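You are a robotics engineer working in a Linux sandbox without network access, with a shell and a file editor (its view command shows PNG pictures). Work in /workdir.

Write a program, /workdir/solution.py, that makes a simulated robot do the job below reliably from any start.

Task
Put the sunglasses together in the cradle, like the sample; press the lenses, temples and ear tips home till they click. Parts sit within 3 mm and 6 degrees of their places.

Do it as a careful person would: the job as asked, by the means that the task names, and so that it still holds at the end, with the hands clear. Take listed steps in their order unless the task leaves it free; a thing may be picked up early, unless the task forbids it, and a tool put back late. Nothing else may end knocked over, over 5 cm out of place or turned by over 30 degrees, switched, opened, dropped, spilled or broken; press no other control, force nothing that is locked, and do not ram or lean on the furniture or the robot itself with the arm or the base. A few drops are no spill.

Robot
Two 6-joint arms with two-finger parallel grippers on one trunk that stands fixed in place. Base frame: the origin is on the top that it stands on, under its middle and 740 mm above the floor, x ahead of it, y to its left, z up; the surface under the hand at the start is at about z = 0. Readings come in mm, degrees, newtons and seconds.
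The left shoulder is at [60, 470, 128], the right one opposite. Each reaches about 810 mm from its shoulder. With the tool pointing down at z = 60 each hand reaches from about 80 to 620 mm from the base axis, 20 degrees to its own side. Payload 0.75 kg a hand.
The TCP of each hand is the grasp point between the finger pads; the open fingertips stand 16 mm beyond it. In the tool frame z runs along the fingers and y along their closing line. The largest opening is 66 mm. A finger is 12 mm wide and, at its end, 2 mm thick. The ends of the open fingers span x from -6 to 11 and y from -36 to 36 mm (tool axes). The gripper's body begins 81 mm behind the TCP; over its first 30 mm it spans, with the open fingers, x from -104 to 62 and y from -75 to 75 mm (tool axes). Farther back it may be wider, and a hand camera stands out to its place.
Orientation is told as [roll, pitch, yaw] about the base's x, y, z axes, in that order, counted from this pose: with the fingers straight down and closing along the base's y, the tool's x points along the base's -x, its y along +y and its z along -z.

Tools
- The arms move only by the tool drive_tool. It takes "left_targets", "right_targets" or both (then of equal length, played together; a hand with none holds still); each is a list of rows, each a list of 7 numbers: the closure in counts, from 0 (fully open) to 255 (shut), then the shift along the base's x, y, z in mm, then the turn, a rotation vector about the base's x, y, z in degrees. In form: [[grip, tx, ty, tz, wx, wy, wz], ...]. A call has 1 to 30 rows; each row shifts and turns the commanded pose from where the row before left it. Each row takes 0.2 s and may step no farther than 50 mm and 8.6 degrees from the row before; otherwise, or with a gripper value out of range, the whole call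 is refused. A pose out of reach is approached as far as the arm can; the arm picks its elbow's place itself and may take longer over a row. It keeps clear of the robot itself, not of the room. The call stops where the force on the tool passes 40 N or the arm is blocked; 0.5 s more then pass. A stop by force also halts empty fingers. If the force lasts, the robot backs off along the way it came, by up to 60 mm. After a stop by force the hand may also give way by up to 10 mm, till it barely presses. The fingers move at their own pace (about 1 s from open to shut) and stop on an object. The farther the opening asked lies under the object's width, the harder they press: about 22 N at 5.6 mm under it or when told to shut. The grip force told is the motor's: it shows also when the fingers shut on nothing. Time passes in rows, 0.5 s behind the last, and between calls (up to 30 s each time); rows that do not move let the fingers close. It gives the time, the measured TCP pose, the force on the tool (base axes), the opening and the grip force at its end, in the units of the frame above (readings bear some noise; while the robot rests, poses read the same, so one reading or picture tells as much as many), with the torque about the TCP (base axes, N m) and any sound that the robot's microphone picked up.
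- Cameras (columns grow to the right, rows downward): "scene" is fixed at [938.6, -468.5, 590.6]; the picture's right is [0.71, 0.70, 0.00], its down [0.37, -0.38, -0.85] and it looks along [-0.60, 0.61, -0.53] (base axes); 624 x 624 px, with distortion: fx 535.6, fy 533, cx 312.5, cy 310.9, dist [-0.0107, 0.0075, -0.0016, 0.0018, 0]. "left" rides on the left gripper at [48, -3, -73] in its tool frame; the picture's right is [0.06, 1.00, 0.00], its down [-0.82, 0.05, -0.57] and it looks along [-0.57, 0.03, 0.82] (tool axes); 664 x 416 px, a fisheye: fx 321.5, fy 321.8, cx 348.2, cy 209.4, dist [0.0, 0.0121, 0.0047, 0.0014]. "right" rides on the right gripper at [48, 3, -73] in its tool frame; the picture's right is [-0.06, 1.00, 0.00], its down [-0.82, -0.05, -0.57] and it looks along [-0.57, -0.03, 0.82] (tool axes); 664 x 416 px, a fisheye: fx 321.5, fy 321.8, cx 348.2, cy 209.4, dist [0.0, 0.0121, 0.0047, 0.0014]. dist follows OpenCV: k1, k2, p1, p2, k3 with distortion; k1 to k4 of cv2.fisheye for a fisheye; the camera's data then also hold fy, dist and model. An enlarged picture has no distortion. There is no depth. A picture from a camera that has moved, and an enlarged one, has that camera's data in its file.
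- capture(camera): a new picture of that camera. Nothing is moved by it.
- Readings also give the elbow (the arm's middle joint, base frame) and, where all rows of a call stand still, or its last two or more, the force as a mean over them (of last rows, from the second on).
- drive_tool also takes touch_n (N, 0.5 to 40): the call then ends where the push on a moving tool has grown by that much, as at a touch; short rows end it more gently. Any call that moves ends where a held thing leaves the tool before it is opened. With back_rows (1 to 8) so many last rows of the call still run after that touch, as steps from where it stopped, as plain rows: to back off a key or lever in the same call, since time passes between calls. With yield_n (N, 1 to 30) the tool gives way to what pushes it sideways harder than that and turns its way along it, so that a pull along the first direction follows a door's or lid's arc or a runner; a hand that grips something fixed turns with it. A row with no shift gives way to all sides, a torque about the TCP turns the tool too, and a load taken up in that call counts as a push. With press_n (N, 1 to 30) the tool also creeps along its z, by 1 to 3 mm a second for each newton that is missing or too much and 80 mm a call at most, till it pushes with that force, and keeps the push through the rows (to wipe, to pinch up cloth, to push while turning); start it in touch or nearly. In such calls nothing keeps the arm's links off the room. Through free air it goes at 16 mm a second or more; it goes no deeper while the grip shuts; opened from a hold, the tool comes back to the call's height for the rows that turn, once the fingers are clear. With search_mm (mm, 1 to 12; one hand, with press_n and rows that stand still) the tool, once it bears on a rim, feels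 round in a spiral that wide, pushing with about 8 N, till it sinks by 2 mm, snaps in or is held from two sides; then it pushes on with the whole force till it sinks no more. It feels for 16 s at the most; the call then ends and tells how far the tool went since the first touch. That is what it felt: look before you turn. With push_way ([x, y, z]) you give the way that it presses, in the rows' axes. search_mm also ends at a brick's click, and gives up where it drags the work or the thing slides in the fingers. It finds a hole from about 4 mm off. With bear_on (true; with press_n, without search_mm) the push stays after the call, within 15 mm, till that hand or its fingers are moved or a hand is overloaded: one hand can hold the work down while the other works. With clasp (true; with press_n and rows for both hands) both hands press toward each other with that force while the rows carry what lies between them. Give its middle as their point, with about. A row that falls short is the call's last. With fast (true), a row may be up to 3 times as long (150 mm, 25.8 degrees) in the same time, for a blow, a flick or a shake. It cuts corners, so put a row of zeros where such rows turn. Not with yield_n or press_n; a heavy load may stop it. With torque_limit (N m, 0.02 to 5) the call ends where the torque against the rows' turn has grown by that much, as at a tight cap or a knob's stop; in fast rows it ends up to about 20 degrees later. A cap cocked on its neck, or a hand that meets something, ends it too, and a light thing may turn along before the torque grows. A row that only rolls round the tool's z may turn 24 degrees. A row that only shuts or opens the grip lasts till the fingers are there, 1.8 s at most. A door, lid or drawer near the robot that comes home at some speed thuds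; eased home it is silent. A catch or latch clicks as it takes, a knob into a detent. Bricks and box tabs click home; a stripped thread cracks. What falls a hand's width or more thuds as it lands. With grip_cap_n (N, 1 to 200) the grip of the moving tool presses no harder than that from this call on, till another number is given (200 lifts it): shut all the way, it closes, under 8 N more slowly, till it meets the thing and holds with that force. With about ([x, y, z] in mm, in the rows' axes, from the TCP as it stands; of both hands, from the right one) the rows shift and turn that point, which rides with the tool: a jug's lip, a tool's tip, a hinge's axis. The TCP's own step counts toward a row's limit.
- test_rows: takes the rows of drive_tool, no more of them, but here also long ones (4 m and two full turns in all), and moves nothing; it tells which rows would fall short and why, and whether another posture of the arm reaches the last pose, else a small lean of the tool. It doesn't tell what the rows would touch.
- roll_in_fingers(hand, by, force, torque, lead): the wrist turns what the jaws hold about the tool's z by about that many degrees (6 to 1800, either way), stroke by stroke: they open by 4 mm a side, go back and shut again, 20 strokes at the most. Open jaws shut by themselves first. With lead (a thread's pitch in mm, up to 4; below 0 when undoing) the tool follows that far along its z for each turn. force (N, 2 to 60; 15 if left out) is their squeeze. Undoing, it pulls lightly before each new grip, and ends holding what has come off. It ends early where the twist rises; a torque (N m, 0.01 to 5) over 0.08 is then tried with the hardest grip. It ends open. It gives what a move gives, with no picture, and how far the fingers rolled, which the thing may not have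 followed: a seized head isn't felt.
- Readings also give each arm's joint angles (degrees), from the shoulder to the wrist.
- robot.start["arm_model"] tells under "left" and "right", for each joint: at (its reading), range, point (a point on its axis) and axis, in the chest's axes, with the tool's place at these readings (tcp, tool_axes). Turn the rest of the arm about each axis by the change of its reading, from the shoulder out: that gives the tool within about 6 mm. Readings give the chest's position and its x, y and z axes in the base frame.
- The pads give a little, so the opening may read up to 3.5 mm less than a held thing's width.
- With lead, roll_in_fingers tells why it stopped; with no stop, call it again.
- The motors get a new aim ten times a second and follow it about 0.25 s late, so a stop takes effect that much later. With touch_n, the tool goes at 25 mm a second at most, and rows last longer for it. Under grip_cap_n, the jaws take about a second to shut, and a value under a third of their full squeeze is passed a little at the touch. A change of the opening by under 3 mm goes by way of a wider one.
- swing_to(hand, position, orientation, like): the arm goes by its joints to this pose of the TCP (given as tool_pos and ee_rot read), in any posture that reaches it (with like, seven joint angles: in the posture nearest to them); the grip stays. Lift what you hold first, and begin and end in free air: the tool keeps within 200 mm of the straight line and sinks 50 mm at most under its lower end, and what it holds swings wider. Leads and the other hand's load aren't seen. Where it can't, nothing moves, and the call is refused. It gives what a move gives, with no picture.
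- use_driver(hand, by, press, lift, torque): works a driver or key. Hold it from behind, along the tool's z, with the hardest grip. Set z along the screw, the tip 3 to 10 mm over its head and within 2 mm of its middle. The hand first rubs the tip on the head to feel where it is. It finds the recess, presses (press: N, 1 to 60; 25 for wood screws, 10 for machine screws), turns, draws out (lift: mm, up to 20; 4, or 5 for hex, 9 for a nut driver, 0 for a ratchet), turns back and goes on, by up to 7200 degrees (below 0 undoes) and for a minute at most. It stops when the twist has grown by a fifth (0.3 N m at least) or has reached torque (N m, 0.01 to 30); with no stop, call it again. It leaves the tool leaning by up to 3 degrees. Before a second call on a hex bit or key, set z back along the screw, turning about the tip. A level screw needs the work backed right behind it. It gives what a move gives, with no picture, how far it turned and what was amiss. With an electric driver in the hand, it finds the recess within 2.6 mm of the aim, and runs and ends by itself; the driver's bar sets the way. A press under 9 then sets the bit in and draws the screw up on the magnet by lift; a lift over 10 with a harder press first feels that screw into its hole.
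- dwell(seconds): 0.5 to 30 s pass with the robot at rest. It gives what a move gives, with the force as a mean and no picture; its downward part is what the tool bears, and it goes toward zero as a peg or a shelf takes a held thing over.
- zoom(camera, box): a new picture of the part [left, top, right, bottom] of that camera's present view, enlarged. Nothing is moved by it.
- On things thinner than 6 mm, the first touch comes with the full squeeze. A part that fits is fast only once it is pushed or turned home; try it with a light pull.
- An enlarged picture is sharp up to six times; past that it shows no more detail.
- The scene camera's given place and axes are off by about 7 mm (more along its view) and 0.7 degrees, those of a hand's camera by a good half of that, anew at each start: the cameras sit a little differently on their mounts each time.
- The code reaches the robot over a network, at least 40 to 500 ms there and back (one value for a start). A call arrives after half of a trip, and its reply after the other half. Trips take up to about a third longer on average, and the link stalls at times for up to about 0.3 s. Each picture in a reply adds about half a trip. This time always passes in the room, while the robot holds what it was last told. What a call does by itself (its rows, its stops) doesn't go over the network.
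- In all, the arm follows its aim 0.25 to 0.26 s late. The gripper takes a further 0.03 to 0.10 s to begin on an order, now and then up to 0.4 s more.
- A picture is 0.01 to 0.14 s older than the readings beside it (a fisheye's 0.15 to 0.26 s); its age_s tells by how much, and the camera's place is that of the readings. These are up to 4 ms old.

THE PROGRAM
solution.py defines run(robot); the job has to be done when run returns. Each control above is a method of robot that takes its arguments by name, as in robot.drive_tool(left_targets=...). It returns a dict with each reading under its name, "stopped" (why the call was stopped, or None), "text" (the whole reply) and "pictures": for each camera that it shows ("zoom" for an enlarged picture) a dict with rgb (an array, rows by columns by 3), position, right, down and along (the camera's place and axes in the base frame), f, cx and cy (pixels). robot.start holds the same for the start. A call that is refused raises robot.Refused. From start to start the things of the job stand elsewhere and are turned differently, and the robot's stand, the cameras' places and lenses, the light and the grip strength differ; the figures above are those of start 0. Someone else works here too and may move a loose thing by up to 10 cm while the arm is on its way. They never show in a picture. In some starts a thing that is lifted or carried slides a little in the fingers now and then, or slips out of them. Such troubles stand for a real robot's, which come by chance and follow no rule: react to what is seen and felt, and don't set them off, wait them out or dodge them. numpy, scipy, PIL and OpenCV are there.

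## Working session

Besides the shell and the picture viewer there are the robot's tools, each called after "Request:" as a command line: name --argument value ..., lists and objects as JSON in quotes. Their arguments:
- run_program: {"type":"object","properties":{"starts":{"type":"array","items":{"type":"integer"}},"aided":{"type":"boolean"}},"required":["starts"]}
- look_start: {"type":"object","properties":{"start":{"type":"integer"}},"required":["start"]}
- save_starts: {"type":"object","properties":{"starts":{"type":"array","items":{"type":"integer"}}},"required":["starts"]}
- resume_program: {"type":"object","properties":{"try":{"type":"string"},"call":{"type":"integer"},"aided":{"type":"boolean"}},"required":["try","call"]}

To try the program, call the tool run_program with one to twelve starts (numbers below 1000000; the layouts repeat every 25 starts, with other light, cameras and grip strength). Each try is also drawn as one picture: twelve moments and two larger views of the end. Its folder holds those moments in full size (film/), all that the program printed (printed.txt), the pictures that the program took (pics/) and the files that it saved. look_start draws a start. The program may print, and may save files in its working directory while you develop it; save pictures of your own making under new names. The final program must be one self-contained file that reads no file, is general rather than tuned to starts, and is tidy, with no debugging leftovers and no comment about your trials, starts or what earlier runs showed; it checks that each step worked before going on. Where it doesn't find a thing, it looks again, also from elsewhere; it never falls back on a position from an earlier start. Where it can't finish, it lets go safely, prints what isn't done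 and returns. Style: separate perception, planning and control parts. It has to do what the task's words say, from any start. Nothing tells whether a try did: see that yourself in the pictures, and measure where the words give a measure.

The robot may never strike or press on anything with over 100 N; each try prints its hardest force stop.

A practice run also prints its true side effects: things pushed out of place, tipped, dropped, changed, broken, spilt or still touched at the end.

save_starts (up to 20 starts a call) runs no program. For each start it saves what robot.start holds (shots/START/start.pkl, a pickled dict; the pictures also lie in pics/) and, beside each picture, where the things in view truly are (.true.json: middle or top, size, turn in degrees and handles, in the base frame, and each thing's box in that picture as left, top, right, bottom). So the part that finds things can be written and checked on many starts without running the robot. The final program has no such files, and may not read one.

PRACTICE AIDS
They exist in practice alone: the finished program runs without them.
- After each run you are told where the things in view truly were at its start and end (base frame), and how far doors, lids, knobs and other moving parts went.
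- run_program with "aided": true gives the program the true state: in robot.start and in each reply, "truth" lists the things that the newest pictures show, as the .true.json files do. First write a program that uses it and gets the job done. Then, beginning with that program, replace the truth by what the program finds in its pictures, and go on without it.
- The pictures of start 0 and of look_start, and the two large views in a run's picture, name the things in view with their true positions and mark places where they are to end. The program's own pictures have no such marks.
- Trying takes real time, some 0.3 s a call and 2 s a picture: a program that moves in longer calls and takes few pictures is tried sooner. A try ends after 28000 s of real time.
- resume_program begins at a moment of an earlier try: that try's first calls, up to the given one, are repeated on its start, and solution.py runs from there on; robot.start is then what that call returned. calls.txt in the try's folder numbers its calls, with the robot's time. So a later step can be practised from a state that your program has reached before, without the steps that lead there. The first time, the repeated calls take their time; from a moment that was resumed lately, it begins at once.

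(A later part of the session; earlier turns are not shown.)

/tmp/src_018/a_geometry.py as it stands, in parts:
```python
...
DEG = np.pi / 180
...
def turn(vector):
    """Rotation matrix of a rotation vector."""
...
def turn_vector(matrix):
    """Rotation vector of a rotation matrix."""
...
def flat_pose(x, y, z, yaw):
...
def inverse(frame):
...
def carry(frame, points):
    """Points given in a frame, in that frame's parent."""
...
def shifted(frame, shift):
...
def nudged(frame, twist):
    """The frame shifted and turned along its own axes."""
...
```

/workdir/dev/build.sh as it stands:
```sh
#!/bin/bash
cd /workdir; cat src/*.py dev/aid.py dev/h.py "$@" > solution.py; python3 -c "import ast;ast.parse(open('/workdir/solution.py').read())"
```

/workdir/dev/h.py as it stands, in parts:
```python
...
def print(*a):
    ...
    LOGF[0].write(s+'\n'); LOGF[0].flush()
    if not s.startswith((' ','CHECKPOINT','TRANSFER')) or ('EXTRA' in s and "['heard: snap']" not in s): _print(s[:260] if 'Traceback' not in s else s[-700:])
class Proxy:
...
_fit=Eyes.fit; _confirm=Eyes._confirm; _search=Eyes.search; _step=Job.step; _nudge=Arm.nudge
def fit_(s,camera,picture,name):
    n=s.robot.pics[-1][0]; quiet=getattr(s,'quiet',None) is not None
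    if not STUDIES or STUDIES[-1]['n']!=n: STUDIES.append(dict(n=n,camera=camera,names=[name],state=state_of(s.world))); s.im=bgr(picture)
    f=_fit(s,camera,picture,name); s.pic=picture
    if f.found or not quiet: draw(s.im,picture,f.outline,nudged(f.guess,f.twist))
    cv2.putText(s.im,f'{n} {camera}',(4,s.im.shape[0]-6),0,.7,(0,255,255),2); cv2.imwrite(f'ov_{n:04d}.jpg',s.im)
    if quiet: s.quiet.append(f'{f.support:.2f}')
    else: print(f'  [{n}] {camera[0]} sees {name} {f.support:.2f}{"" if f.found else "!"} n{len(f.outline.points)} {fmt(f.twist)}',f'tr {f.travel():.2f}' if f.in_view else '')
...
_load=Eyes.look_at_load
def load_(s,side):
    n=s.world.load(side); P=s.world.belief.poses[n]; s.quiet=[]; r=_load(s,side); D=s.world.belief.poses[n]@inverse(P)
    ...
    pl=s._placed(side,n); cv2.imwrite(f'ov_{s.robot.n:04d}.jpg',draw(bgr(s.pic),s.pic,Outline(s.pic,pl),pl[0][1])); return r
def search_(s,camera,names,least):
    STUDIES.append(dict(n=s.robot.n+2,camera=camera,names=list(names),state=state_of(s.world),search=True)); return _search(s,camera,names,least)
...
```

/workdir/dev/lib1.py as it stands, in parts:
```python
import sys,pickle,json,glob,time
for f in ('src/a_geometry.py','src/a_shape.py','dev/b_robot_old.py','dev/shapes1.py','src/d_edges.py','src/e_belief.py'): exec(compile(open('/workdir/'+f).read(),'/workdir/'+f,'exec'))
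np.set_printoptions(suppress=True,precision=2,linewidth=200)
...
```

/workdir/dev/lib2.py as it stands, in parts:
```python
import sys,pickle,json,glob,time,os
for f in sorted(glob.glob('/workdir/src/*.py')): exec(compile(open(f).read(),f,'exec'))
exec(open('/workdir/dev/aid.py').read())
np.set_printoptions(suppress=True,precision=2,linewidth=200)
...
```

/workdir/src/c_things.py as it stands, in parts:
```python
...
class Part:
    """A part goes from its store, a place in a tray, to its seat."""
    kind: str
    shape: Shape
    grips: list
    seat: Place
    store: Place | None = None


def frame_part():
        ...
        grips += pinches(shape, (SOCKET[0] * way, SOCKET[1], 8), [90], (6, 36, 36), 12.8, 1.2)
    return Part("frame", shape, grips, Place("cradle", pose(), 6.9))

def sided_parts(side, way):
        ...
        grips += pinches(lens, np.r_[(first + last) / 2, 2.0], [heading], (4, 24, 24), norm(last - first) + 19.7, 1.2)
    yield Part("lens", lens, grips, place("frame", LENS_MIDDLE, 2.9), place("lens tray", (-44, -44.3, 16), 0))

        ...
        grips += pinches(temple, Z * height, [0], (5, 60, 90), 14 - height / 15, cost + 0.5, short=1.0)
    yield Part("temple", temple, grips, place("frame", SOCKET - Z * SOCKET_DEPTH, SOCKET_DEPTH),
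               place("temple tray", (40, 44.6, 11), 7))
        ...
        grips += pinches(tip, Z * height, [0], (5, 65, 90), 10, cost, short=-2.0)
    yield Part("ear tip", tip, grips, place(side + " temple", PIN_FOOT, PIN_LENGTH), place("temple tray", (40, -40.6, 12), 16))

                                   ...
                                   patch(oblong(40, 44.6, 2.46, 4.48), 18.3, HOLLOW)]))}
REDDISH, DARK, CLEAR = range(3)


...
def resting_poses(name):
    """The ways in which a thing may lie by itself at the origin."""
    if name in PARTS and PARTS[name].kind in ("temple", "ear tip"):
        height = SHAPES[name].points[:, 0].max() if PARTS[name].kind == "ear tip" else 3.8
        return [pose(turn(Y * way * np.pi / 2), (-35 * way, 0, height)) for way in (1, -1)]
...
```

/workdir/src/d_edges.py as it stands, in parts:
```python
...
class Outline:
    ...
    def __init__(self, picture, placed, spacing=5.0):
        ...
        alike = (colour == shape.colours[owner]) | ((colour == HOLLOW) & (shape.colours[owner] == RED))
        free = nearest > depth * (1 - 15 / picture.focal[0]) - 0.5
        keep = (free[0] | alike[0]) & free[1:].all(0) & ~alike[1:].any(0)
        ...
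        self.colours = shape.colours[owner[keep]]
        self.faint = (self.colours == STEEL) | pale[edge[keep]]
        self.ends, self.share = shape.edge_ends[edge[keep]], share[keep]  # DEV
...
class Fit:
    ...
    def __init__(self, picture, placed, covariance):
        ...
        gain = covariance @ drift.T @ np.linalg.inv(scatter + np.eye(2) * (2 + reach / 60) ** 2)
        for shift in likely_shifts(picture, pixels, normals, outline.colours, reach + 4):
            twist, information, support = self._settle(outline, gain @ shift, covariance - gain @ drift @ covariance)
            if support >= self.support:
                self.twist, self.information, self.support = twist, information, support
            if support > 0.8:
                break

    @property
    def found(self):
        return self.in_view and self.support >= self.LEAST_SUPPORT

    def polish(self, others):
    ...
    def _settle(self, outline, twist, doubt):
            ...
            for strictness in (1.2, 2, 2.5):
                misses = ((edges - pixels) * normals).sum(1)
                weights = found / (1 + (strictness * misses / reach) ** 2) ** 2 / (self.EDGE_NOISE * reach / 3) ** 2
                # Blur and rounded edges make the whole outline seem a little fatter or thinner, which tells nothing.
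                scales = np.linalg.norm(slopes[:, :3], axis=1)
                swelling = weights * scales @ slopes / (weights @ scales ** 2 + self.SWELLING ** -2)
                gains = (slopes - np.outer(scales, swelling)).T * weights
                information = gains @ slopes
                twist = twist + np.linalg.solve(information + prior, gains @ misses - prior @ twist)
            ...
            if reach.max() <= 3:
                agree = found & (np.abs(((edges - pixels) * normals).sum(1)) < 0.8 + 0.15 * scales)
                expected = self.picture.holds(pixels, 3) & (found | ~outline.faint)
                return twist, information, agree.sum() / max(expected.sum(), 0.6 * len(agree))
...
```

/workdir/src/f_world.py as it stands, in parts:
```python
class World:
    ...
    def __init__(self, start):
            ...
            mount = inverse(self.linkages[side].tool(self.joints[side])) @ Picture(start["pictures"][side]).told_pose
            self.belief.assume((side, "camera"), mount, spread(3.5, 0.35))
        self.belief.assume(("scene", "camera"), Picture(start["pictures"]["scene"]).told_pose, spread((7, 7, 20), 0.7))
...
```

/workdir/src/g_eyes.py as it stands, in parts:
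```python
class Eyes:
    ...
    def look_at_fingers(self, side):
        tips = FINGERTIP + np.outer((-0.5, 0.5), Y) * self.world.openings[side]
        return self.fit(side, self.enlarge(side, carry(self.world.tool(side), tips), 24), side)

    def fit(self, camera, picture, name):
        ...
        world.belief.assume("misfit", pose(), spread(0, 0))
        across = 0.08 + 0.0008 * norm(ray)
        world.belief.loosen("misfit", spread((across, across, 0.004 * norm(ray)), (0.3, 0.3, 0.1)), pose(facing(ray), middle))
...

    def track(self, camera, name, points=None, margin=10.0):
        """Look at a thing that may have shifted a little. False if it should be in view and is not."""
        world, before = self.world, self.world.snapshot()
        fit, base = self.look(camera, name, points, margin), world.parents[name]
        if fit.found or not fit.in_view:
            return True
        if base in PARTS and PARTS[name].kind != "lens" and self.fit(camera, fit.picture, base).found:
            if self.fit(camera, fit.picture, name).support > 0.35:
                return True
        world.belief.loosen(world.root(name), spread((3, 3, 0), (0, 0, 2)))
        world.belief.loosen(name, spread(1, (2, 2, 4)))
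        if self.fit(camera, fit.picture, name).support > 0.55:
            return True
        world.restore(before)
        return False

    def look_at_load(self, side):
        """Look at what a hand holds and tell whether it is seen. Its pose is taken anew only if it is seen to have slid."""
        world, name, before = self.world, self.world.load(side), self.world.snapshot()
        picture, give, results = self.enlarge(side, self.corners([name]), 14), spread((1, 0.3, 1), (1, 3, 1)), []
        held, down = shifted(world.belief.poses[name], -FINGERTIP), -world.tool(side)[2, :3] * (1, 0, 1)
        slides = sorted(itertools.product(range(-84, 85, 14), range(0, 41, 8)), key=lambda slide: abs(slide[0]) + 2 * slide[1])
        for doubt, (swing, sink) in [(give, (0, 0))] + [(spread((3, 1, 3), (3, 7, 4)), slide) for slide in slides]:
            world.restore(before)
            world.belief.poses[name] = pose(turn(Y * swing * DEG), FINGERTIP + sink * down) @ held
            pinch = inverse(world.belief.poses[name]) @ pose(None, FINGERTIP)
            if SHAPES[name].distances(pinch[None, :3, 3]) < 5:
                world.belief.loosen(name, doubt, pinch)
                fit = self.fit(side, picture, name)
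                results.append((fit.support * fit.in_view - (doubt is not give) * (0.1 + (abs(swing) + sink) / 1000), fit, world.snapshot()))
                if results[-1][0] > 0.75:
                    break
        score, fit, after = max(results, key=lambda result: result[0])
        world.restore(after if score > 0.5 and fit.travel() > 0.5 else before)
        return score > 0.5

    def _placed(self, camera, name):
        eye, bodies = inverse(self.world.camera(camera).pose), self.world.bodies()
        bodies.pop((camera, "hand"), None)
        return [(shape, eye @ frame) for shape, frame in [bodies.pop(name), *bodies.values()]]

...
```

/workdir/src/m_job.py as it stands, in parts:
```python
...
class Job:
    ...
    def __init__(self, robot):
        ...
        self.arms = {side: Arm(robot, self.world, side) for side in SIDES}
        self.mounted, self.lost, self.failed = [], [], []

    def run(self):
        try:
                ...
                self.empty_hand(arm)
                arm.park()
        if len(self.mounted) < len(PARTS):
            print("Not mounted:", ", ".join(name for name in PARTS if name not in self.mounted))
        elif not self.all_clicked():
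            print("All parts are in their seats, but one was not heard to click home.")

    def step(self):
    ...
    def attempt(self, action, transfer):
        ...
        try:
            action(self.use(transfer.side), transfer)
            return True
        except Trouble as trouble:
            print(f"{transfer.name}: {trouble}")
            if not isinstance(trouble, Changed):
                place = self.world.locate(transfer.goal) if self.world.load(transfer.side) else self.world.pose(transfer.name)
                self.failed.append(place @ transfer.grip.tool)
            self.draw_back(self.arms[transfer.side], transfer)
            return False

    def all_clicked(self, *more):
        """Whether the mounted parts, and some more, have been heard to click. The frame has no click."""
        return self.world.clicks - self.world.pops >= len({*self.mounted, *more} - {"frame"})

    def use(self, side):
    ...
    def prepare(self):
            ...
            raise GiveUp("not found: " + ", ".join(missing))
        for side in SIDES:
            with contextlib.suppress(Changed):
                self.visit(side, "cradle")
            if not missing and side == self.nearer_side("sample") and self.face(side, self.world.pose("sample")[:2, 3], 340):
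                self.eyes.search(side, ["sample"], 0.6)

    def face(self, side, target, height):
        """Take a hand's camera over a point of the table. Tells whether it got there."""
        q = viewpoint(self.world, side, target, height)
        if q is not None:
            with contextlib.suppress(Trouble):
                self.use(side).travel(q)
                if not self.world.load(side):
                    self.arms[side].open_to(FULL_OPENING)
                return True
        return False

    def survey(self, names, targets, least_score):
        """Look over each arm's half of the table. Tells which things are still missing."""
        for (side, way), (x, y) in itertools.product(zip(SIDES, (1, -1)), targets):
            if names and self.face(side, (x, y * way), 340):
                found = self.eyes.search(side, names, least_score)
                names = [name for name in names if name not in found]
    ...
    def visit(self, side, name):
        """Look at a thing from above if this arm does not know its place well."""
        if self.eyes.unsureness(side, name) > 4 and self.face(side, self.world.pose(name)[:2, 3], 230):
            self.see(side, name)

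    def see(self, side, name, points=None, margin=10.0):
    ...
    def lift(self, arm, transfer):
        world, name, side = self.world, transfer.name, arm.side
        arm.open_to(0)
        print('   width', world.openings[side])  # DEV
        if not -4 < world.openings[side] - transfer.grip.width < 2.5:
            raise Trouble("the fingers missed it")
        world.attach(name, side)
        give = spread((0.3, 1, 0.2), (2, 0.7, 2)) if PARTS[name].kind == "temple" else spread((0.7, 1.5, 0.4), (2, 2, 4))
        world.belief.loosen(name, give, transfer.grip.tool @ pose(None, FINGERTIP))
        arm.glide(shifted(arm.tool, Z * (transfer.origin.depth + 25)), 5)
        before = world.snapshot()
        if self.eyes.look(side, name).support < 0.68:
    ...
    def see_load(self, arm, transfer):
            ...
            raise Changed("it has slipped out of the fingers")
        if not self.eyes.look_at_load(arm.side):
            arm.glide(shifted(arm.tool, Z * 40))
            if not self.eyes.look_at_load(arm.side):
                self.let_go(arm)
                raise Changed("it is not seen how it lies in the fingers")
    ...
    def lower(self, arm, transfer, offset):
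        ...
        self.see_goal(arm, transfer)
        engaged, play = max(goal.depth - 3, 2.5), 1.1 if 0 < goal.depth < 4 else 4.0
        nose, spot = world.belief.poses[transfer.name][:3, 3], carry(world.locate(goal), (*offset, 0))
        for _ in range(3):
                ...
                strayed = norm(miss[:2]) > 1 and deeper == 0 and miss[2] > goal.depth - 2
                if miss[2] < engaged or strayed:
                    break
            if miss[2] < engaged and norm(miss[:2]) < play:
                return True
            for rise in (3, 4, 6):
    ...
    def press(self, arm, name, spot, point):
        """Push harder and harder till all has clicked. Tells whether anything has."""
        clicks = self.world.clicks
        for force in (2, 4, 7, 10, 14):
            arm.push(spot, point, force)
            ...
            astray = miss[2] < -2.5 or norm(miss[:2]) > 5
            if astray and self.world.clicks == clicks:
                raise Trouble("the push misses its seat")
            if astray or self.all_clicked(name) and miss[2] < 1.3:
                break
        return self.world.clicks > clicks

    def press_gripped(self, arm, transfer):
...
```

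```bash
cd /workdir; cp -r src dev/src_022; python3 - <<'E'
import sys; sys.path.insert(0,'dev')
from sub import sub
f='src/d_edges.py'
sub(f,'''        for shift in likely_shifts(picture, pixels, normals, outline.colours, reach + 4):
            twist, information, support = self._settle(outline, gain @ shift, covariance - gain @ drift @ covariance)
            if support >= self.support:
                self.twist, self.information, self.support = twist, information, support
            if support > 0.8:
                break

    @property
    def found(self):
        return self.in_view and self.support >= self.LEAST_SUPPORT
''','''        doubt = covariance - gain @ drift @ covariance
        root = np.linalg.cholesky(doubt)
        _, sizes, ways = np.linalg.svd(slopes @ root / np.sqrt(len(slopes)), full_matrices=False)
        warps = np.outer((0, 1.7, -1.7) if sizes[0] > 1.5 else 0, root @ ways[0])
        for warp, shift in itertools.product(warps, likely_shifts(picture, pixels, normals, outline.colours, reach + 4)):
            twist, information, support = self._settle(outline, gain @ shift + warp, doubt)
            if support >= self.support + 0.05 * warp.any():
                self.twist, self.information, self.support = twist, information, support
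            if support > 0.85:
                break

    @property
    def found(self):
        return self.in_view and self.support >= self.LEAST_SUPPORT

    @property
    def evidence(self):
        """Grows with the length of outline that is seen, and shrinks with the length that is missed."""
        return len(self.outline.points) * max(self.support - 0.4, 0)
''')
sub(f,'''                swelling = weights * scales @ slopes / (weights @ scales ** 2 + self.SWELLING ** -2)
                gains = (slopes - np.outer(scales, swelling)).T * weights
''','''                swelling = weights * scales / (weights @ scales ** 2 + self.SWELLING ** -2)
                gains = (slopes - np.outer(scales, swelling @ slopes)).T * weights
''')
sub(f,'''                agree = found & (np.abs(((edges - pixels) * normals).sum(1)) < 0.8 + 0.15 * scales)
''','''                misses = ((edges - pixels) * normals).sum(1)
                misses -= scales * np.clip(swelling @ misses, -self.SWELLING, self.SWELLING)
                agree = found & (np.abs(misses) < 0.8 + 0.15 * scales)
''')
sub(f,"self.faint = (self.colours == STEEL) | pale[edge[keep]]","self.faint = np.isin(self.colours, (STEEL, GOLD)) | pale[edge[keep]]")
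sub(f,"expected = self.picture.holds(pixels, 3) & (found | ~outline.faint)","expected = self.picture.holds(pixels, 3) & (agree | ~outline.faint)")

f='src/c_things.py'
sub(f,'''REDDISH, DARK, CLEAR = range(3)
''','''# The gap between a lens and its rim shows no clear edge, so it is taken as a piece of the frame.
LENS_GAP = [(stack(*((rounded(RIM_CORNERS, 10.9), height) for height in (0.2, 5))), RED)]
LENS_GAPS = {"left lens": Shape(mirrored(LENS_GAP)), "right lens": Shape(LENS_GAP)}
REDDISH, DARK, CLEAR = range(3)
''')
f='src/f_world.py'
sub(f,'''        for side in SIDES:
            tool, frames =''','''        result |= {(name, "gap"): (gap, self.pose("frame")) for name, gap in LENS_GAPS.items() if self.parents.get(name) == "frame"}
        for side in SIDES:
            tool, frames =''')

f='src/g_eyes.py'
sub(f,'''        tips = FINGERTIP + np.outer((-0.5, 0.5), Y) * self.world.openings[side]
        return self.fit(side, self.enlarge(side, carry(self.world.tool(side), tips), 24), side)
''','''        """Learn from a hand's fingers how its camera is mounted. Tells whether they were seen clearly."""
        tips, before = FINGERTIP + np.outer((-0.5, 0.5), Y) * self.world.openings[side], self.world.snapshot()
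        picture = self.enlarge(side, carry(self.world.tool(side), tips), 24)
        picture.rgb = np.maximum(picture.rgb, 0.4 * np.percentile(picture.rgb, 75))  # blots out the fingers' inner edges
        clear = self.fit(side, picture, side).support > 0.85
        if not clear:
            self.world.restore(before)
        return clear
''')
sub(f,"across = 0.08 + 0.0008 * norm(ray)","across = 0.08 + norm(ray) * (0.0008 if camera in SIDES else 0.00015)")
s=open(f).read(); a=s.index('    def track('); b=s.index('    def _placed(')
s=s[:a]+'''    def track(self, camera, name, points=None, margin=10.0):
        """Look at a thing that may have shifted a little, by itself or with what it is on.
        False if it should be in view and is not."""
        world, before = self.world, self.world.snapshot()
        fit, base = self.look(camera, name, points, margin), world.parents[name]
        if fit.support > 0.7 or not fit.in_view:
            return True
        results = [(max(fit.support + 0.15, 0.68), fit.found, world.snapshot())]
        plays = [(name, PARTS[name].play)] if name in PARTS else []
        for loose in (plays, plays + [(world.root(name), spread((4, 4, 0), (0, 0, 2)))]):
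            world.restore(before)
            for thing, doubt in loose:
                world.belief.loosen(thing, doubt)
            results.append((self.fit(camera, fit.picture, name).support - 0.02 * len(loose), True, world.snapshot()))
        _, found, best = max(results, key=lambda result: result[0])
        world.restore(best)
        # A tall part seen end on shows little of itself; the part that it stands on vouches for it.
        if not found and base in PARTS and PARTS[name].tall:
            return self.fit(camera, fit.picture, base).found and self.fit(camera, fit.picture, name).support > 0.35
        return found

    def look_at_load(self, side, landmarks):
        """Look at how a part lies in a hand and tell whether it is seen. The hand's camera sees a tall part's distance
        badly, so the scene camera looks at that too, and at some things near it."""
        world, name = self.world, self.world.load(side)
        views = {side: self.enlarge(side, self.corners([name]), 14)}
        if PARTS[name].tall:
            views["scene"] = self.enlarge("scene", self.corners([name, *landmarks]), 20)
            for landmark in landmarks:
                self.fit("scene", views["scene"], landmark)
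        before, held, down = world.snapshot(), shifted(world.belief.poses[name], -FINGERTIP), -world.tool(side)[2, :3] * (1, 0, 1)

        def trial(give, swing=0, sink=0):
            """Fit the part as if it had swung and sunk between the fingers, give or take some mm."""
            world.restore(before)
            world.belief.poses[name] = pose(turn(Y * swing * DEG), FINGERTIP + sink * down) @ held
            pinch = inverse(world.belief.poses[name]) @ pose(None, FINGERTIP)
            if sink and SHAPES[name].distances(pinch[None, :3, 3]) > 5:
                return -1, [], before
            world.belief.loosen(name, give * spread((1, 0.3, 1), (1, 2.5, 1)), pinch)
            world.belief.loosen(name, give / 3 * PARTS[name].play * (0, 0, 0, 0, 0, 1))
            fits = [self.fit(camera, picture, name) for camera, picture in views.items()]
            return sum(fit.evidence for fit in fits) * (0.8 if swing or sink else 1), [fit for fit in fits if fit.found], world.snapshot()

        best = unmoved = trial(3)
        if not any(fit.support > 0.75 and fit.picture is views[side] for fit in unmoved[1]):
            slides = itertools.product(range(-84, 85, 14), range(0, 41, 8))
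            best = max([unmoved] + [trial(3, *slide) for slide in slides], key=lambda result: result[0])
        if best is unmoved and best[1]:
            closer = trial(min(max(fit.travel() for fit in best[1]), 3))
            best = closer if closer[0] > 0.8 * best[0] else best
        seen = any(fit.support > 0.62 for fit in best[1])
        world.restore(best[2] if seen else before)
        return seen

'''+s[b:]
open(f,'w').write(s)

f='src/c_things.py'
sub(f,'''    """A part goes from its store, a place in a tray, to its seat."""
    kind: str
    shape: Shape
    grips: list
    seat: Place
    store: Place | None = None
''','''    """A part goes from its store, a place in a tray, to its seat. It has some play in both."""
    kind: str
    shape: Shape
    grips: list
    play: np.ndarray
    seat: Place
    store: Place | None = None

    @property
    def tall(self):
        return self.kind in ("temple", "ear tip")
''')
sub(f,'Part("frame", shape, grips, Place','Part("frame", shape, grips, spread(1, 2), Place')
sub(f,'Part("lens", lens, grips, place','Part("lens", lens, grips, spread((2, 2, 1), 3), place')
sub(f,'Part("temple", temple, grips, place','Part("temple", temple, grips, spread((0.4, 0.4, 1), 4), place')
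sub(f,'Part("ear tip", tip, grips, place(side + " temple", PIN_FOOT, PIN_LENGTH), place','Part("ear tip", tip, grips, spread((0.3, 0.3, 2), (1, 1, 15)), place(side + " temple", PIN_FOOT, PIN_LENGTH),\n               place')
sub(f,'PARTS[name].kind in ("temple", "ear tip"):\n        height','PARTS[name].tall:\n        height')

f='src/m_job.py'
sub(f,'''        self.mounted, self.lost, self.failed = [], [], []
''','''        self.mounted, self.lost, self.failed = [], [], []
        self.clicks_before = 0
''')
sub(f,'''        try:
            action(self.use(transfer.side), transfer)
            return True
        except Trouble as trouble:
            print(f"{transfer.name}: {trouble}")
            if not isinstance(trouble, Changed):
''','''        self.clicks_before = self.world.clicks - self.world.pops
        try:
            action(self.use(transfer.side), transfer)
            return True
        except Trouble as trouble:
            print(f"{transfer.name}: {trouble}")
            if self.clicked():
                self.world.put(transfer.name, transfer.goal.parent, transfer.goal.pose, spread(0.3, 0.7))
            elif not isinstance(trouble, Changed) or self.lost == [transfer.name]:
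''')
sub(f,'''            self.draw_back(self.arms[transfer.side], transfer)
            return False
''','''            self.draw_back(self.arms[transfer.side], transfer)
            return self.clicked()

    def clicked(self):
        """Whether something has clicked home in the present attempt."""
        return self.world.clicks - self.world.pops > self.clicks_before
''')
sub(f,'''            arm.park()
            for opening in (20, 50):
                arm.open_to(opening)
                self.eyes.look_at_fingers(arm.side)
            arm.open_to(FULL_OPENING)
''','''            arm.park()
        for arm in self.arms.values():
            self.check_camera(arm)
''')
sub(f,'''                self.eyes.search(side, ["sample"], 0.6)

''','''                self.eyes.search(side, ["sample"], 0.6)
        self.arms[SIDES[-1]].park()
        for name in ("frame", "cradle"):
            self.eyes.look("scene", name)

    def check_camera(self, arm):
        """Look at the fingers, over another background if they do not show clearly."""
        seen = 0
        for x, y in self.SURVEY:
            for opening in (20, 50):
                arm.open_to(opening)
                seen += self.eyes.look_at_fingers(arm.side)
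            if seen >= 2:
                break
            self.face(arm.side, (x, y * np.sign(arm.linkage.shoulder[1])), 340)
        arm.open_to(FULL_OPENING)

''')
sub(f,'''        """Look at a thing from above if this arm does not know its place well."""
        if self.eyes.unsureness(side, name) > 4 and self.face(side, self.world.pose(name)[:2, 3], 230):
            self.see(side, name)
''','''        """Look at a thing from above if this arm does not know its place well; of things in one tray, at the clearest first."""
        world = self.world
        if self.eyes.unsureness(side, name) > 4 and self.face(side, world.pose(name)[:2, 3], 230):
            for other in world.family("temple tray"):
                if world.parents[name] == "temple tray" and other != name and other.endswith("ear tip"):
                    self.eyes.look(side, other)
            self.see(side, name)
''')
sub(f,'''        world, name, side = self.world, transfer.name, arm.side
        arm.open_to(0)
''','''        world, name, side = self.world, transfer.name, arm.side
        spot, opening = carry(world.pose(name) @ transfer.grip.tool, FINGERTIP), world.openings[side]
        arm.open_to(0)
        print('   crept', (carry(arm.tool, FINGERTIP) - spot).round(1))  # DEV
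        # The arm creeps while the fingers shut, and a lens has little height to spare.
        if PARTS[name].kind == "lens" and abs(carry(arm.tool, FINGERTIP)[2] - spot[2]) > 1.2:
            arm.open_to(opening)
            arm.settle(spot, FINGERTIP, (2.5, 2.5, 0.7))
            arm.open_to(0)
''')
sub(f,'''        if not self.eyes.look_at_load(arm.side):
            arm.glide(shifted(arm.tool, Z * 40))
            if not self.eyes.look_at_load(arm.side):
''','''        near = [name for name in ("frame", "left temple", "right temple") if self.world.parents[name] in ("cradle", "frame")
                and norm(difference(self.world.pose(name), arm.tool)[:2]) < 100]
        if not self.eyes.look_at_load(arm.side, near):
            arm.glide(shifted(arm.tool, Z * 40))
            if not self.eyes.look_at_load(arm.side, near):
''')
sub(f,'''        engaged, play = max(goal.depth - 3, 2.5), 1.1 if 0 < goal.depth < 4 else 4.0
''','''        engaged, play = max(goal.depth - 3, 2.5), 4.0
        if goal.parent == "frame" and PARTS[transfer.name].kind == "lens":
            # A lens goes into its rim only till the fingertips rest on that.
            tips = carry(inverse(world.belief.poses[transfer.name]), FINGERTIP + np.outer((-1, 1), X) * FINGERTIP_HALF_WIDTH)
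            engaged, play = max(engaged, goal.depth + 0.8 - tips[:, 2].min()), 1.1
''')
sub(f,'''                if miss[2] < engaged or strayed:
                    break
            if miss[2] < engaged and norm(miss[:2]) < play:
''','''                if miss[2] < engaged or strayed or self.clicked():
                    break
            if miss[2] < engaged and norm(miss[:2]) < play or self.clicked():
''')
sub(f,'''        """Push harder and harder till all has clicked. Tells whether anything has."""
        clicks = self.world.clicks
''','''        """Push harder and harder till all has clicked. Tells whether the part has clicked, or at least gone all the way."""
''')
sub(f,'''            if astray and self.world.clicks == clicks:
                raise Trouble("the push misses its seat")
            if astray or self.all_clicked(name) and miss[2] < 1.3:
                break
        return self.world.clicks > clicks
''','''            if astray and not self.clicked():
                raise Trouble("the push misses its seat")
            if astray or self.all_clicked(name) and (miss[2] < 1.3 or force > 4):
                break
        return self.clicked() or miss[2] < 0.7
''')
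sub(f,'''            arm.open_to(0)
            # An ear tip that''','''            arm.open_to(0)
            twist = difference(world.locate(transfer.goal), world.pose(name))[5]
            if abs(twist) > 5 * DEG:
                arm.glide(flat_pose(*spot, twist) @ shifted(arm.tool, -spot))
            # An ear tip that''')
E
python3 - <<'E'
import sys; sys.path.insert(0,'/workdir/dev')
from sub import sub
f='dev/h.py'
s=open('/workdir/'+f).read(); a=s.index('def load_('); b=s.index('def search_')
s=s[:a]+'''def load_(s,side,marks):
    n=s.world.load(side); P=s.world.belief.poses[n]; s.quiet=[]; s.last={}; r=_load(s,side,marks); D=s.world.belief.poses[n]@inverse(P); k=len(s.last); m=len(marks)*(k>1)
    print(f'  [{s.robot.n}] {side[0]} load {n} {r}','/'.join(s.quiet[:m]),'|',*s.quiet[m:m+k],'|',*s.quiet[-k:],len(s.quiet),fmt(np.r_[carry(D,FINGERTIP)-FINGERTIP,turn_vector(D)]),s.world.openings[side],f'sd {s.unsureness(side,n):.1f}'); s.quiet=None
    for c,(n_,pic) in s.last.items():
        pl=s._placed(c,n); cv2.imwrite(f'ov_{n_:04d}.jpg',draw(bgr(pic),pic,Outline(pic,pl),pl[0][1]))
    return r
_enlarge=Eyes.enlarge
def enlarge_(s,camera,points,margin):
    p=_enlarge(s,camera,points,margin); p.n=s.robot.n; p.im=bgr(p); p.state=state_of(s.world); p.fresh=True; return p
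Eyes.enlarge=enlarge_; Eyes.last={}
'''+s[b:]
a=s.index('def fit_('); b=s.index("    if quiet: s.quiet.append")
s=s[:a]+'''def fit_(s,camera,picture,name):
    n=picture.n; quiet=getattr(s,'quiet',None) is not None; s.last[camera]=n,picture
    if picture.fresh: STUDIES.append(dict(n=n,camera=camera,names=[name],state=state_of(s.world),prior=picture.state)); picture.fresh=False
    f=_fit(s,camera,picture,name)
    if f.found or not quiet: draw(picture.im,picture,f.outline,nudged(f.guess,f.twist))
    if not quiet or len(s.quiet)<12: cv2.imwrite(f'ov_{n:04d}.jpg',picture.im)
'''+s[b:]
s=s.replace('''or ('EXTRA' in s and "['heard: snap']" not in s): _print(s[:260] if 'Traceback' not in s else s[-700:])''','''and SAID.count(s)<1 and (len(SAID)<8 or s.startswith(('END','Trace','Stop','Not'))): _print(s[:200] if 'Traceback' not in s else s[-700:]); SAID.append(s)''').replace('LOGF=[]','LOGF=[]; SAID=[]')
s=s.replace('CK=None\n','CK=None; Job.TRIES=22\n')
open('/workdir/'+f,'w').write(s)
E
cat > dev/t7.py <<'E'
# refit all plain studies offline; list those with low support
exec(open('/workdir/dev/lib2.py').read())
import collections; S=collections.defaultdict(list); t0=time.time()
for d in sorted(glob.glob(f'/workdir/runs/{sys.argv[1]}*')):
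    L=load_run(os.path.basename(d)); w=World(L['start']); txt=open(d+'/log.txt').read()
    class R: start=L['start']
    eyes=Eyes(R,w); ST={s['n']:s for s in L['studies'] if not s.get('search')}; done=set()
    cut=re.search(r'^(frame|\w+ (lens|temple|ear tip)): ',txt,re.M); txt=txt[:cut.end()+200] if cut else txt
    for n,name,sup in re.findall(r'\[(\d+)\] . sees ([a-z ]+) ([\d.]+)',txt):
        n=int(n)
        if n in done or not re.search(sys.argv[2],name): continue
        done.add(n); set_state(w,ST[n]['state']); pic=pic_of(L,n)
        if name in SIDES: pic.rgb=np.maximum(pic.rgb,0.4*np.percentile(pic.rgb,75))
        f=eyes.fit(ST[n]['camera'],pic,name)
        if f.in_view:
            S[name.split()[-1]].append((float(sup),f.support))
            if f.support<(.9 if name in SIDES else .66): print(d[-3:],n,name,sup,round(f.support,2),len(f.outline.points),end='; ')
print()
for k,v in S.items(): print(k,len(v),np.mean(v,0),np.percentile(v,10,axis=0))
print(time.time()-t0)
E
python3 dev/t7.py 022 .
```

```text
108 234 frame 0.68 0.58 97; 109 21 right 0.63 0.33 209; 109 183 right temple 0.51 0.58 66; 109 191 right temple 0.56 0.47 244; 110 106 frame 0.00 0.0 417; 111 264 frame 0.43 0.43 111; 116 262 frame 0.07 0.09 131; 117 200 right temple 0.59 0.62 65; 117 297 right ear tip 0.53 0.53 184; 117 302 right ear tip 0.29 0.29 149; 117 310 right ear tip 0.30 0.3 149; 121 21 right 0.91 0.88 210; 121 186 frame 0.38 0.42 198; rt5 21 right 0.89 0.87 211; rt7 76 frame 0.33 0.34 76; 
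left 24 [0.99 0.98] [0.94 0.93]
right 24 [0.95 0.93] [0.9  0.89]
cradle 42 [0.99 0.99] [0.98 0.97]
frame 156 [0.85 0.89] [0.71 0.83]
lens 58 [0.97 0.97] [0.92 0.93]
temple 64 [0.81 0.9 ] [0.63 0.74]
tip 25 [0.9 0.9] [0.66 0.66]
28.015878677368164
```

```bash
cd /workdir; cat > dev/t8.py <<'E'
# t8.py size run:n:name ... : refit and show
exec(open('/workdir/dev/lib2.py').read())
ims=[]
for a in sys.argv[2:]:
    run,n,name=a.split(':'); n=int(n); L=load_run(run); w=World(L['start'])
    class R: start=L['start']
    eyes=Eyes(R,w); s=[s for s in L['studies'] if s['n']==n and not s.get('search')][0]; set_state(w,s['state']); pic=pic_of(L,n)
    if name in SIDES: pic.rgb=np.maximum(pic.rgb,0.4*np.percentile(pic.rgb,75))
    f=eyes.fit(s['camera'],pic,name); print(a,round(f.support,2),fmt(f.twist)); ims.append(draw(bgr(pic),pic,f.outline,nudged(f.guess,f.twist)))
sheet(ims,min(len(ims),3),int(sys.argv[1]))
E
python3 dev/t8.py 560 022_start111:264:frame 022_start121:186:frame 022_start108:234:frame 022_start121:21:right 022_start110:106:frame 022_start109:18:right; grep -A8 "\[106\]" runs/022_start110/log.txt | cut -c1-120
```

```text
022_start111:264:frame 0.43 [-0.26 -0.24  0.22] [-0.05  0.06  0.01]
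022_start121:186:frame 0.42 [-0.09  0.72 -0.38] [-0.15 -0.03 -0.04]
022_start108:234:frame 0.58 [ 0.35  0.29 -0.31] [0.01 0.23 0.  ]
022_start121:21:right 0.88 [ 0.02  0.06 -0.21] [-0.   -0.07 -0.08]
022_start110:106:frame 0.0 [0. 0. 0.] [0. 0. 0.]
022_start109:18:right 1.0 [-9.3  -0.51  8.57] [ 0.23  0.02 -0.82]
  [106] l sees frame 0.00! n417 [0. 0. 0.] [0. 0. 0.] tr 0.00
  [106] l sees frame 0.06! n424 [ 0.3  11.15  0.25] [-0.  -0.2 -1. ] tr 12.35
frame: the frame is not seen where it was
CHECKPOINT  109 t 153.9
  [116] r confirm frame True score 0.99 0.93 0.27 [289. -17.   2.] 98 1
TRANSFER frame left 16.7 0 1.7 cradle move
  [120] l sees frame 0.78 n398 [ 0.91 -0.54 -1.46] [-0.2  0.  -0.4] tr 1.82
  [124] l sees frame 0.84 n466 [ 0.21 -0.12  0.43] [ 0.   0.1 -0.1] tr 0.36
     settle [ 0.59  0.66 -9.23]
     settle [ 0.92  0.57 -0.27]
```

View /tmp/m.jpg

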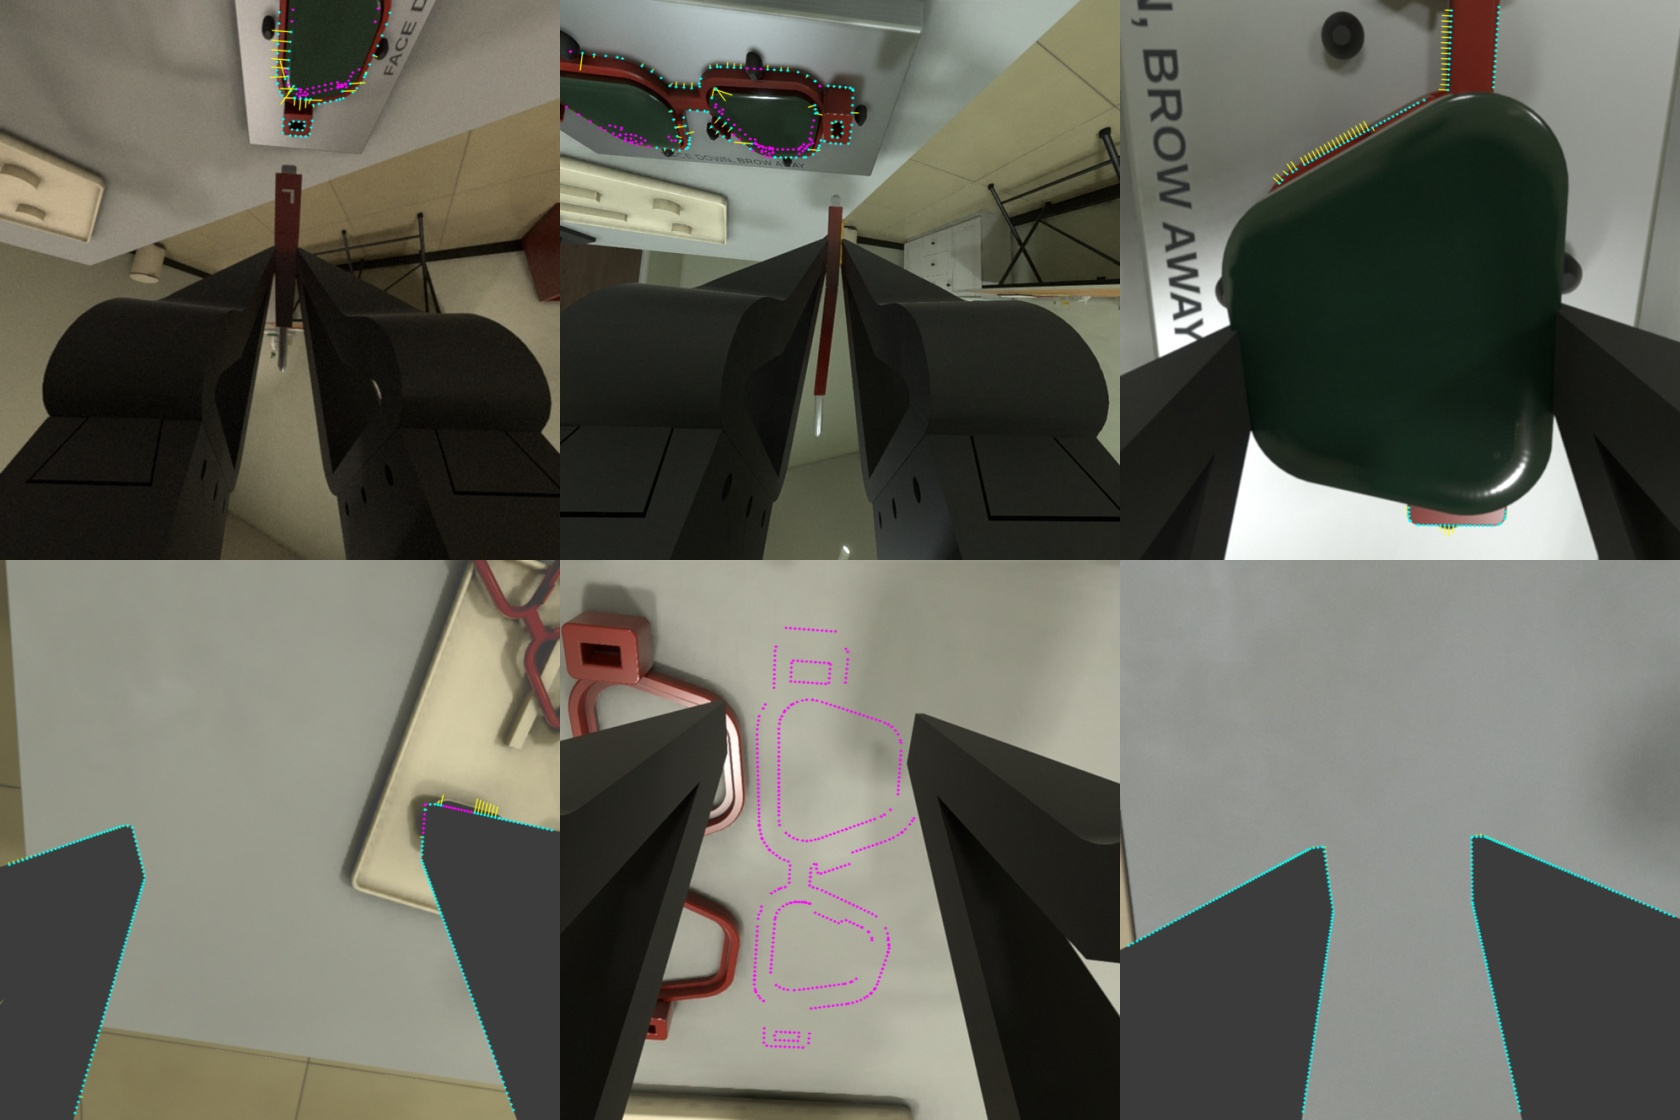

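```bash
cd /workdir; python3 - <<'E'
import sys; sys.path.insert(0,'dev')
from sub import sub
sub('src/d_edges.py',"free = nearest > depth * (1 - 15 / picture.focal[0]) - 0.5","free = nearest > depth * (1 - 15 / max(picture.focal[0], 1200)) - 0.5")
sub('src/f_world.py',"mount, spread(3.5, 0.35))","mount, spread(4.5, 0.4))")
E
python3 dev/t7.py 022 "frame|temple"; dev/build.sh
```

```text
108 234 frame 0.68 0.58 97; 109 183 right temple 0.51 0.58 66; 109 191 right temple 0.56 0.47 244; 110 106 frame 0.00 0.0 417; 116 262 frame 0.07 0.1 122; 117 200 right temple 0.59 0.62 65; rt7 76 frame 0.33 0.38 70; 
frame 156 [0.85 0.9 ] [0.71 0.83]
temple 65 [0.8 0.9] [0.6  0.74]
18.917948961257935
```

Request:
run_program --starts '[109,111,113,121]'

```text
start 109: the program ran to its end; ended at 428 s after 329 calls; force stops 0; side effects: none; picture: runs/023_start109/film.png
truly, at the start (base frame, mm): frame cradle middle [238.0, 32.0, 11.0], turned 97.0 degrees; sunglasses frame middle [6.0, 205.0, 13.0], turned 90.0 degrees; left tinted lens middle [86.0, 263.0, 19.0], turned -91.0 degrees; right tinted lens middle [88.0, 351.0, 19.0], turned -91.0 degrees; left temple middle [132.0, -248.0, 62.0], turned -103.0 degrees; right temple middle [114.0, -325.0, 62.0], turned -103.0 degrees; ear tip middle [43.0, -226.0, 41.0], turned -103.0 degrees; ear tip middle [24.0, -304.0, 41.0], turned -103.0 degrees; mounted sample middle [401.0, -38.0, 90.0], turned -72.0 degrees; job tray middle [80.0, -276.0, 14.0], turned -103.0 degrees; job tray middle [132.0, 306.0, 8.0], turned -91.0 degrees
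truly, at the end (base frame, mm): frame cradle middle [238.0, 32.0, 11.0], turned 97.0 degrees; sunglasses frame middle [237.0, 32.0, 21.0], turned 98.0 degrees; left tinted lens middle [241.0, -2.0, 19.0], turned 98.0 degrees; right tinted lens middle [232.0, 67.0, 19.0], turned 99.0 degrees; left temple middle [236.0, -36.0, 71.0], turned 96.0 degrees; right temple middle [218.0, 98.0, 71.0], turned 99.0 degrees; ear tip middle [243.0, -33.0, 134.0], turned 96.0 degrees; ear tip middle [225.0, 97.0, 134.0], turned 100.0 degrees; job tray middle [132.0, 306.0, 8.0], turned -91.0 degrees; job tray middle [80.0, -273.0, 14.0], turned -104.0 degrees; face cloth middle [258.0, -758.0, 19.0], its own corners [[304.0, -859.0, 3.0], [311.0, -722.0, 6.0], [221.0, -630.0, 3.0], [182.0, -810.0, 4.0]], 32% lying open; lens towel middle [439.0, -753.0, 14.0], its own corners [[399.0, -726.0, 4.0], [375.0, -671.0, 22.0], [562.0, -745.0, 1.0], [469.0, -865.0, 4.0]], 37% lying open
END mounted 7 clicks 7 pops 1 calls 329 real 682 cpu 20

start 111: the program ran to its end; ended at 467 s after 405 calls; force stops 0; side effects: none; picture: runs/023_start111/film.png
truly, at the start (base frame, mm): frame cradle middle [454.0, -22.0, 11.0], turned 146.0 degrees; sunglasses frame middle [363.0, -313.0, 19.0], turned -73.0 degrees; left tinted lens middle [432.0, -337.0, 19.0], turned 104.0 degrees; right tinted lens middle [453.0, -423.0, 19.0], turned 104.0 degrees; left temple middle [352.0, 194.0, 62.0], turned 73.0 degrees; right temple middle [374.0, 269.0, 62.0], turned 73.0 degrees; ear tip middle [440.0, 167.0, 41.0], turned 73.0 degrees; ear tip middle [463.0, 244.0, 41.0], turned 73.0 degrees; job tray middle [406.0, 219.0, 14.0], turned 73.0 degrees; mounted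 sample middle [158.0, 61.0, 90.0], turned 124.0 degrees; job tray middle [399.0, -391.0, 8.0], turned 104.0 degrees
truly, at the end (base frame, mm): frame cradle middle [454.0, -22.0, 11.0], turned 146.0 degrees; sunglasses frame middle [454.0, -21.0, 21.0], turned 146.0 degrees; left tinted lens middle [483.0, -40.0, 19.0], turned 146.0 degrees; right tinted lens middle [425.0, -1.0, 19.0], turned 146.0 degrees; left temple middle [365.0, 443.0, 4.0], turned 18.0 degrees; right temple middle [392.0, 9.0, 71.0], turned 147.0 degrees; ear tip middle [441.0, 164.0, 41.0], turned 62.0 degrees; ear tip middle [398.0, 13.0, 134.0], turned 146.0 degrees; job tray middle [399.0, -391.0, 8.0], turned 104.0 degrees; job tray middle [407.0, 218.0, 14.0], turned 73.0 degrees; face cloth middle [242.0, 708.0, 19.0], its own corners [[196.0, 809.0, 3.0], [189.0, 672.0, 6.0], [279.0, 580.0, 3.0], [319.0, 760.0, 4.0]], 32% lying open
frame: it has slid in the fingers
left ear tip: the left hand does not get to its place
left ear tip: the left temple is not seen where it was
Stopped: no arm can take the left temple to its seat.
Not mounted: left temple, left ear tip
END mounted 5 clicks 6 pops 2 calls 405 real 797 cpu 25

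start 113: the program ran to its end; ended at 390 s after 346 calls; force stops 0; side effects: none; picture: runs/023_start113/film.png
truly, at the start (base frame, mm): frame cradle middle [438.0, -104.0, 11.0], turned 19.0 degrees; sunglasses frame middle [242.0, -322.0, 7.0], turned 63.0 degrees; left tinted lens middle [435.0, -282.0, 19.0], turned 83.0 degrees; right tinted lens middle [424.0, -370.0, 19.0], turned 83.0 degrees; left temple middle [373.0, 244.0, 62.0], turned 92.0 degrees; right temple middle [370.0, 323.0, 62.0], turned 92.0 degrees; ear tip middle [465.0, 247.0, 41.0], turned 92.0 degrees; ear tip middle [462.0, 327.0, 41.0], turned 92.0 degrees; mounted sample middle [149.0, 100.0, 90.0], turned 84.0 degrees; job tray middle [416.0, 285.0, 14.0], turned 92.0 degrees; job tray middle [385.0, -320.0, 8.0], turned 83.0 degrees
truly, at the end (base frame, mm): frame cradle middle [438.0, -104.0, 11.0], turned 19.0 degrees; sunglasses frame middle [437.0, -104.0, 21.0], turned 18.0 degrees; left tinted lens middle [404.0, -114.0, 19.0], turned 18.0 degrees; right tinted lens middle [470.0, -93.0, 19.0], turned 18.0 degrees; left temple middle [369.0, -115.0, 71.0], turned 16.0 degrees; right temple middle [498.0, -73.0, 71.0], turned 17.0 degrees; ear tip middle [374.0, -121.0, 134.0], turned 18.0 degrees; ear tip middle [498.0, -81.0, 134.0], turned 19.0 degrees; job tray middle [385.0, -320.0, 8.0], turned 83.0 degrees; job tray middle [419.0, 286.0, 14.0], turned 91.0 degrees
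END mounted 7 clicks 7 pops 1 calls 346 real 658 cpu 16

start 121: the program ran to its end; ended at 341 s after 324 calls; force stops 0; side effects: none; picture: runs/023_start121/film.png
truly, at the start (base frame, mm): frame cradle middle [456.0, -56.0, 11.0], turned 17.0 degrees; sunglasses frame middle [241.0, -301.0, 20.0], turned -136.0 degrees; left tinted lens middle [381.0, -226.0, 19.0], turned 82.0 degrees; right tinted lens middle [369.0, -314.0, 19.0], turned 82.0 degrees; left temple middle [346.0, 206.0, 62.0], turned 75.0 degrees; right temple middle [365.0, 282.0, 62.0], turned 75.0 degrees; ear tip middle [435.0, 182.0, 41.0], turned 75.0 degrees; ear tip middle [455.0, 259.0, 41.0], turned 75.0 degrees; job tray middle [331.0, -264.0, 8.0], turned 82.0 degrees; mounted sample middle [179.0, 112.0, 90.0], turned 111.0 degrees; job tray middle [399.0, 233.0, 14.0], turned 75.0 degrees
truly, at the end (base frame, mm): frame cradle middle [456.0, -56.0, 11.0], turned 17.0 degrees; sunglasses frame middle [457.0, -55.0, 21.0], turned 18.0 degrees; left tinted lens middle [424.0, -66.0, 19.0], turned 19.0 degrees; right tinted lens middle [490.0, -44.0, 19.0], turned 18.0 degrees; left temple middle [389.0, -66.0, 71.0], turned 18.0 degrees; right temple middle [518.0, -24.0, 71.0], turned 17.0 degrees; ear tip middle [393.0, -73.0, 134.0], turned 17.0 degrees; ear tip middle [518.0, -31.0, 134.0], turned 18.0 degrees; job tray middle [331.0, -264.0, 8.0], turned 82.0 degrees; job tray middle [399.0, 230.0, 14.0], turned 75.0 degrees; mounted sample middle [179.0, 112.0, 90.0], turned 111.0 degrees; face cloth middle [242.0, 758.0, 19.0], its own corners [[196.0, 859.0, 3.0], [189.0, 722.0, 6.0], [279.0, 630.0, 3.0], [319.0, 810.0, 4.0]],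 32% lying open
END mounted 7 clicks 6 pops 0 calls 324 real 594 cpu 15
```

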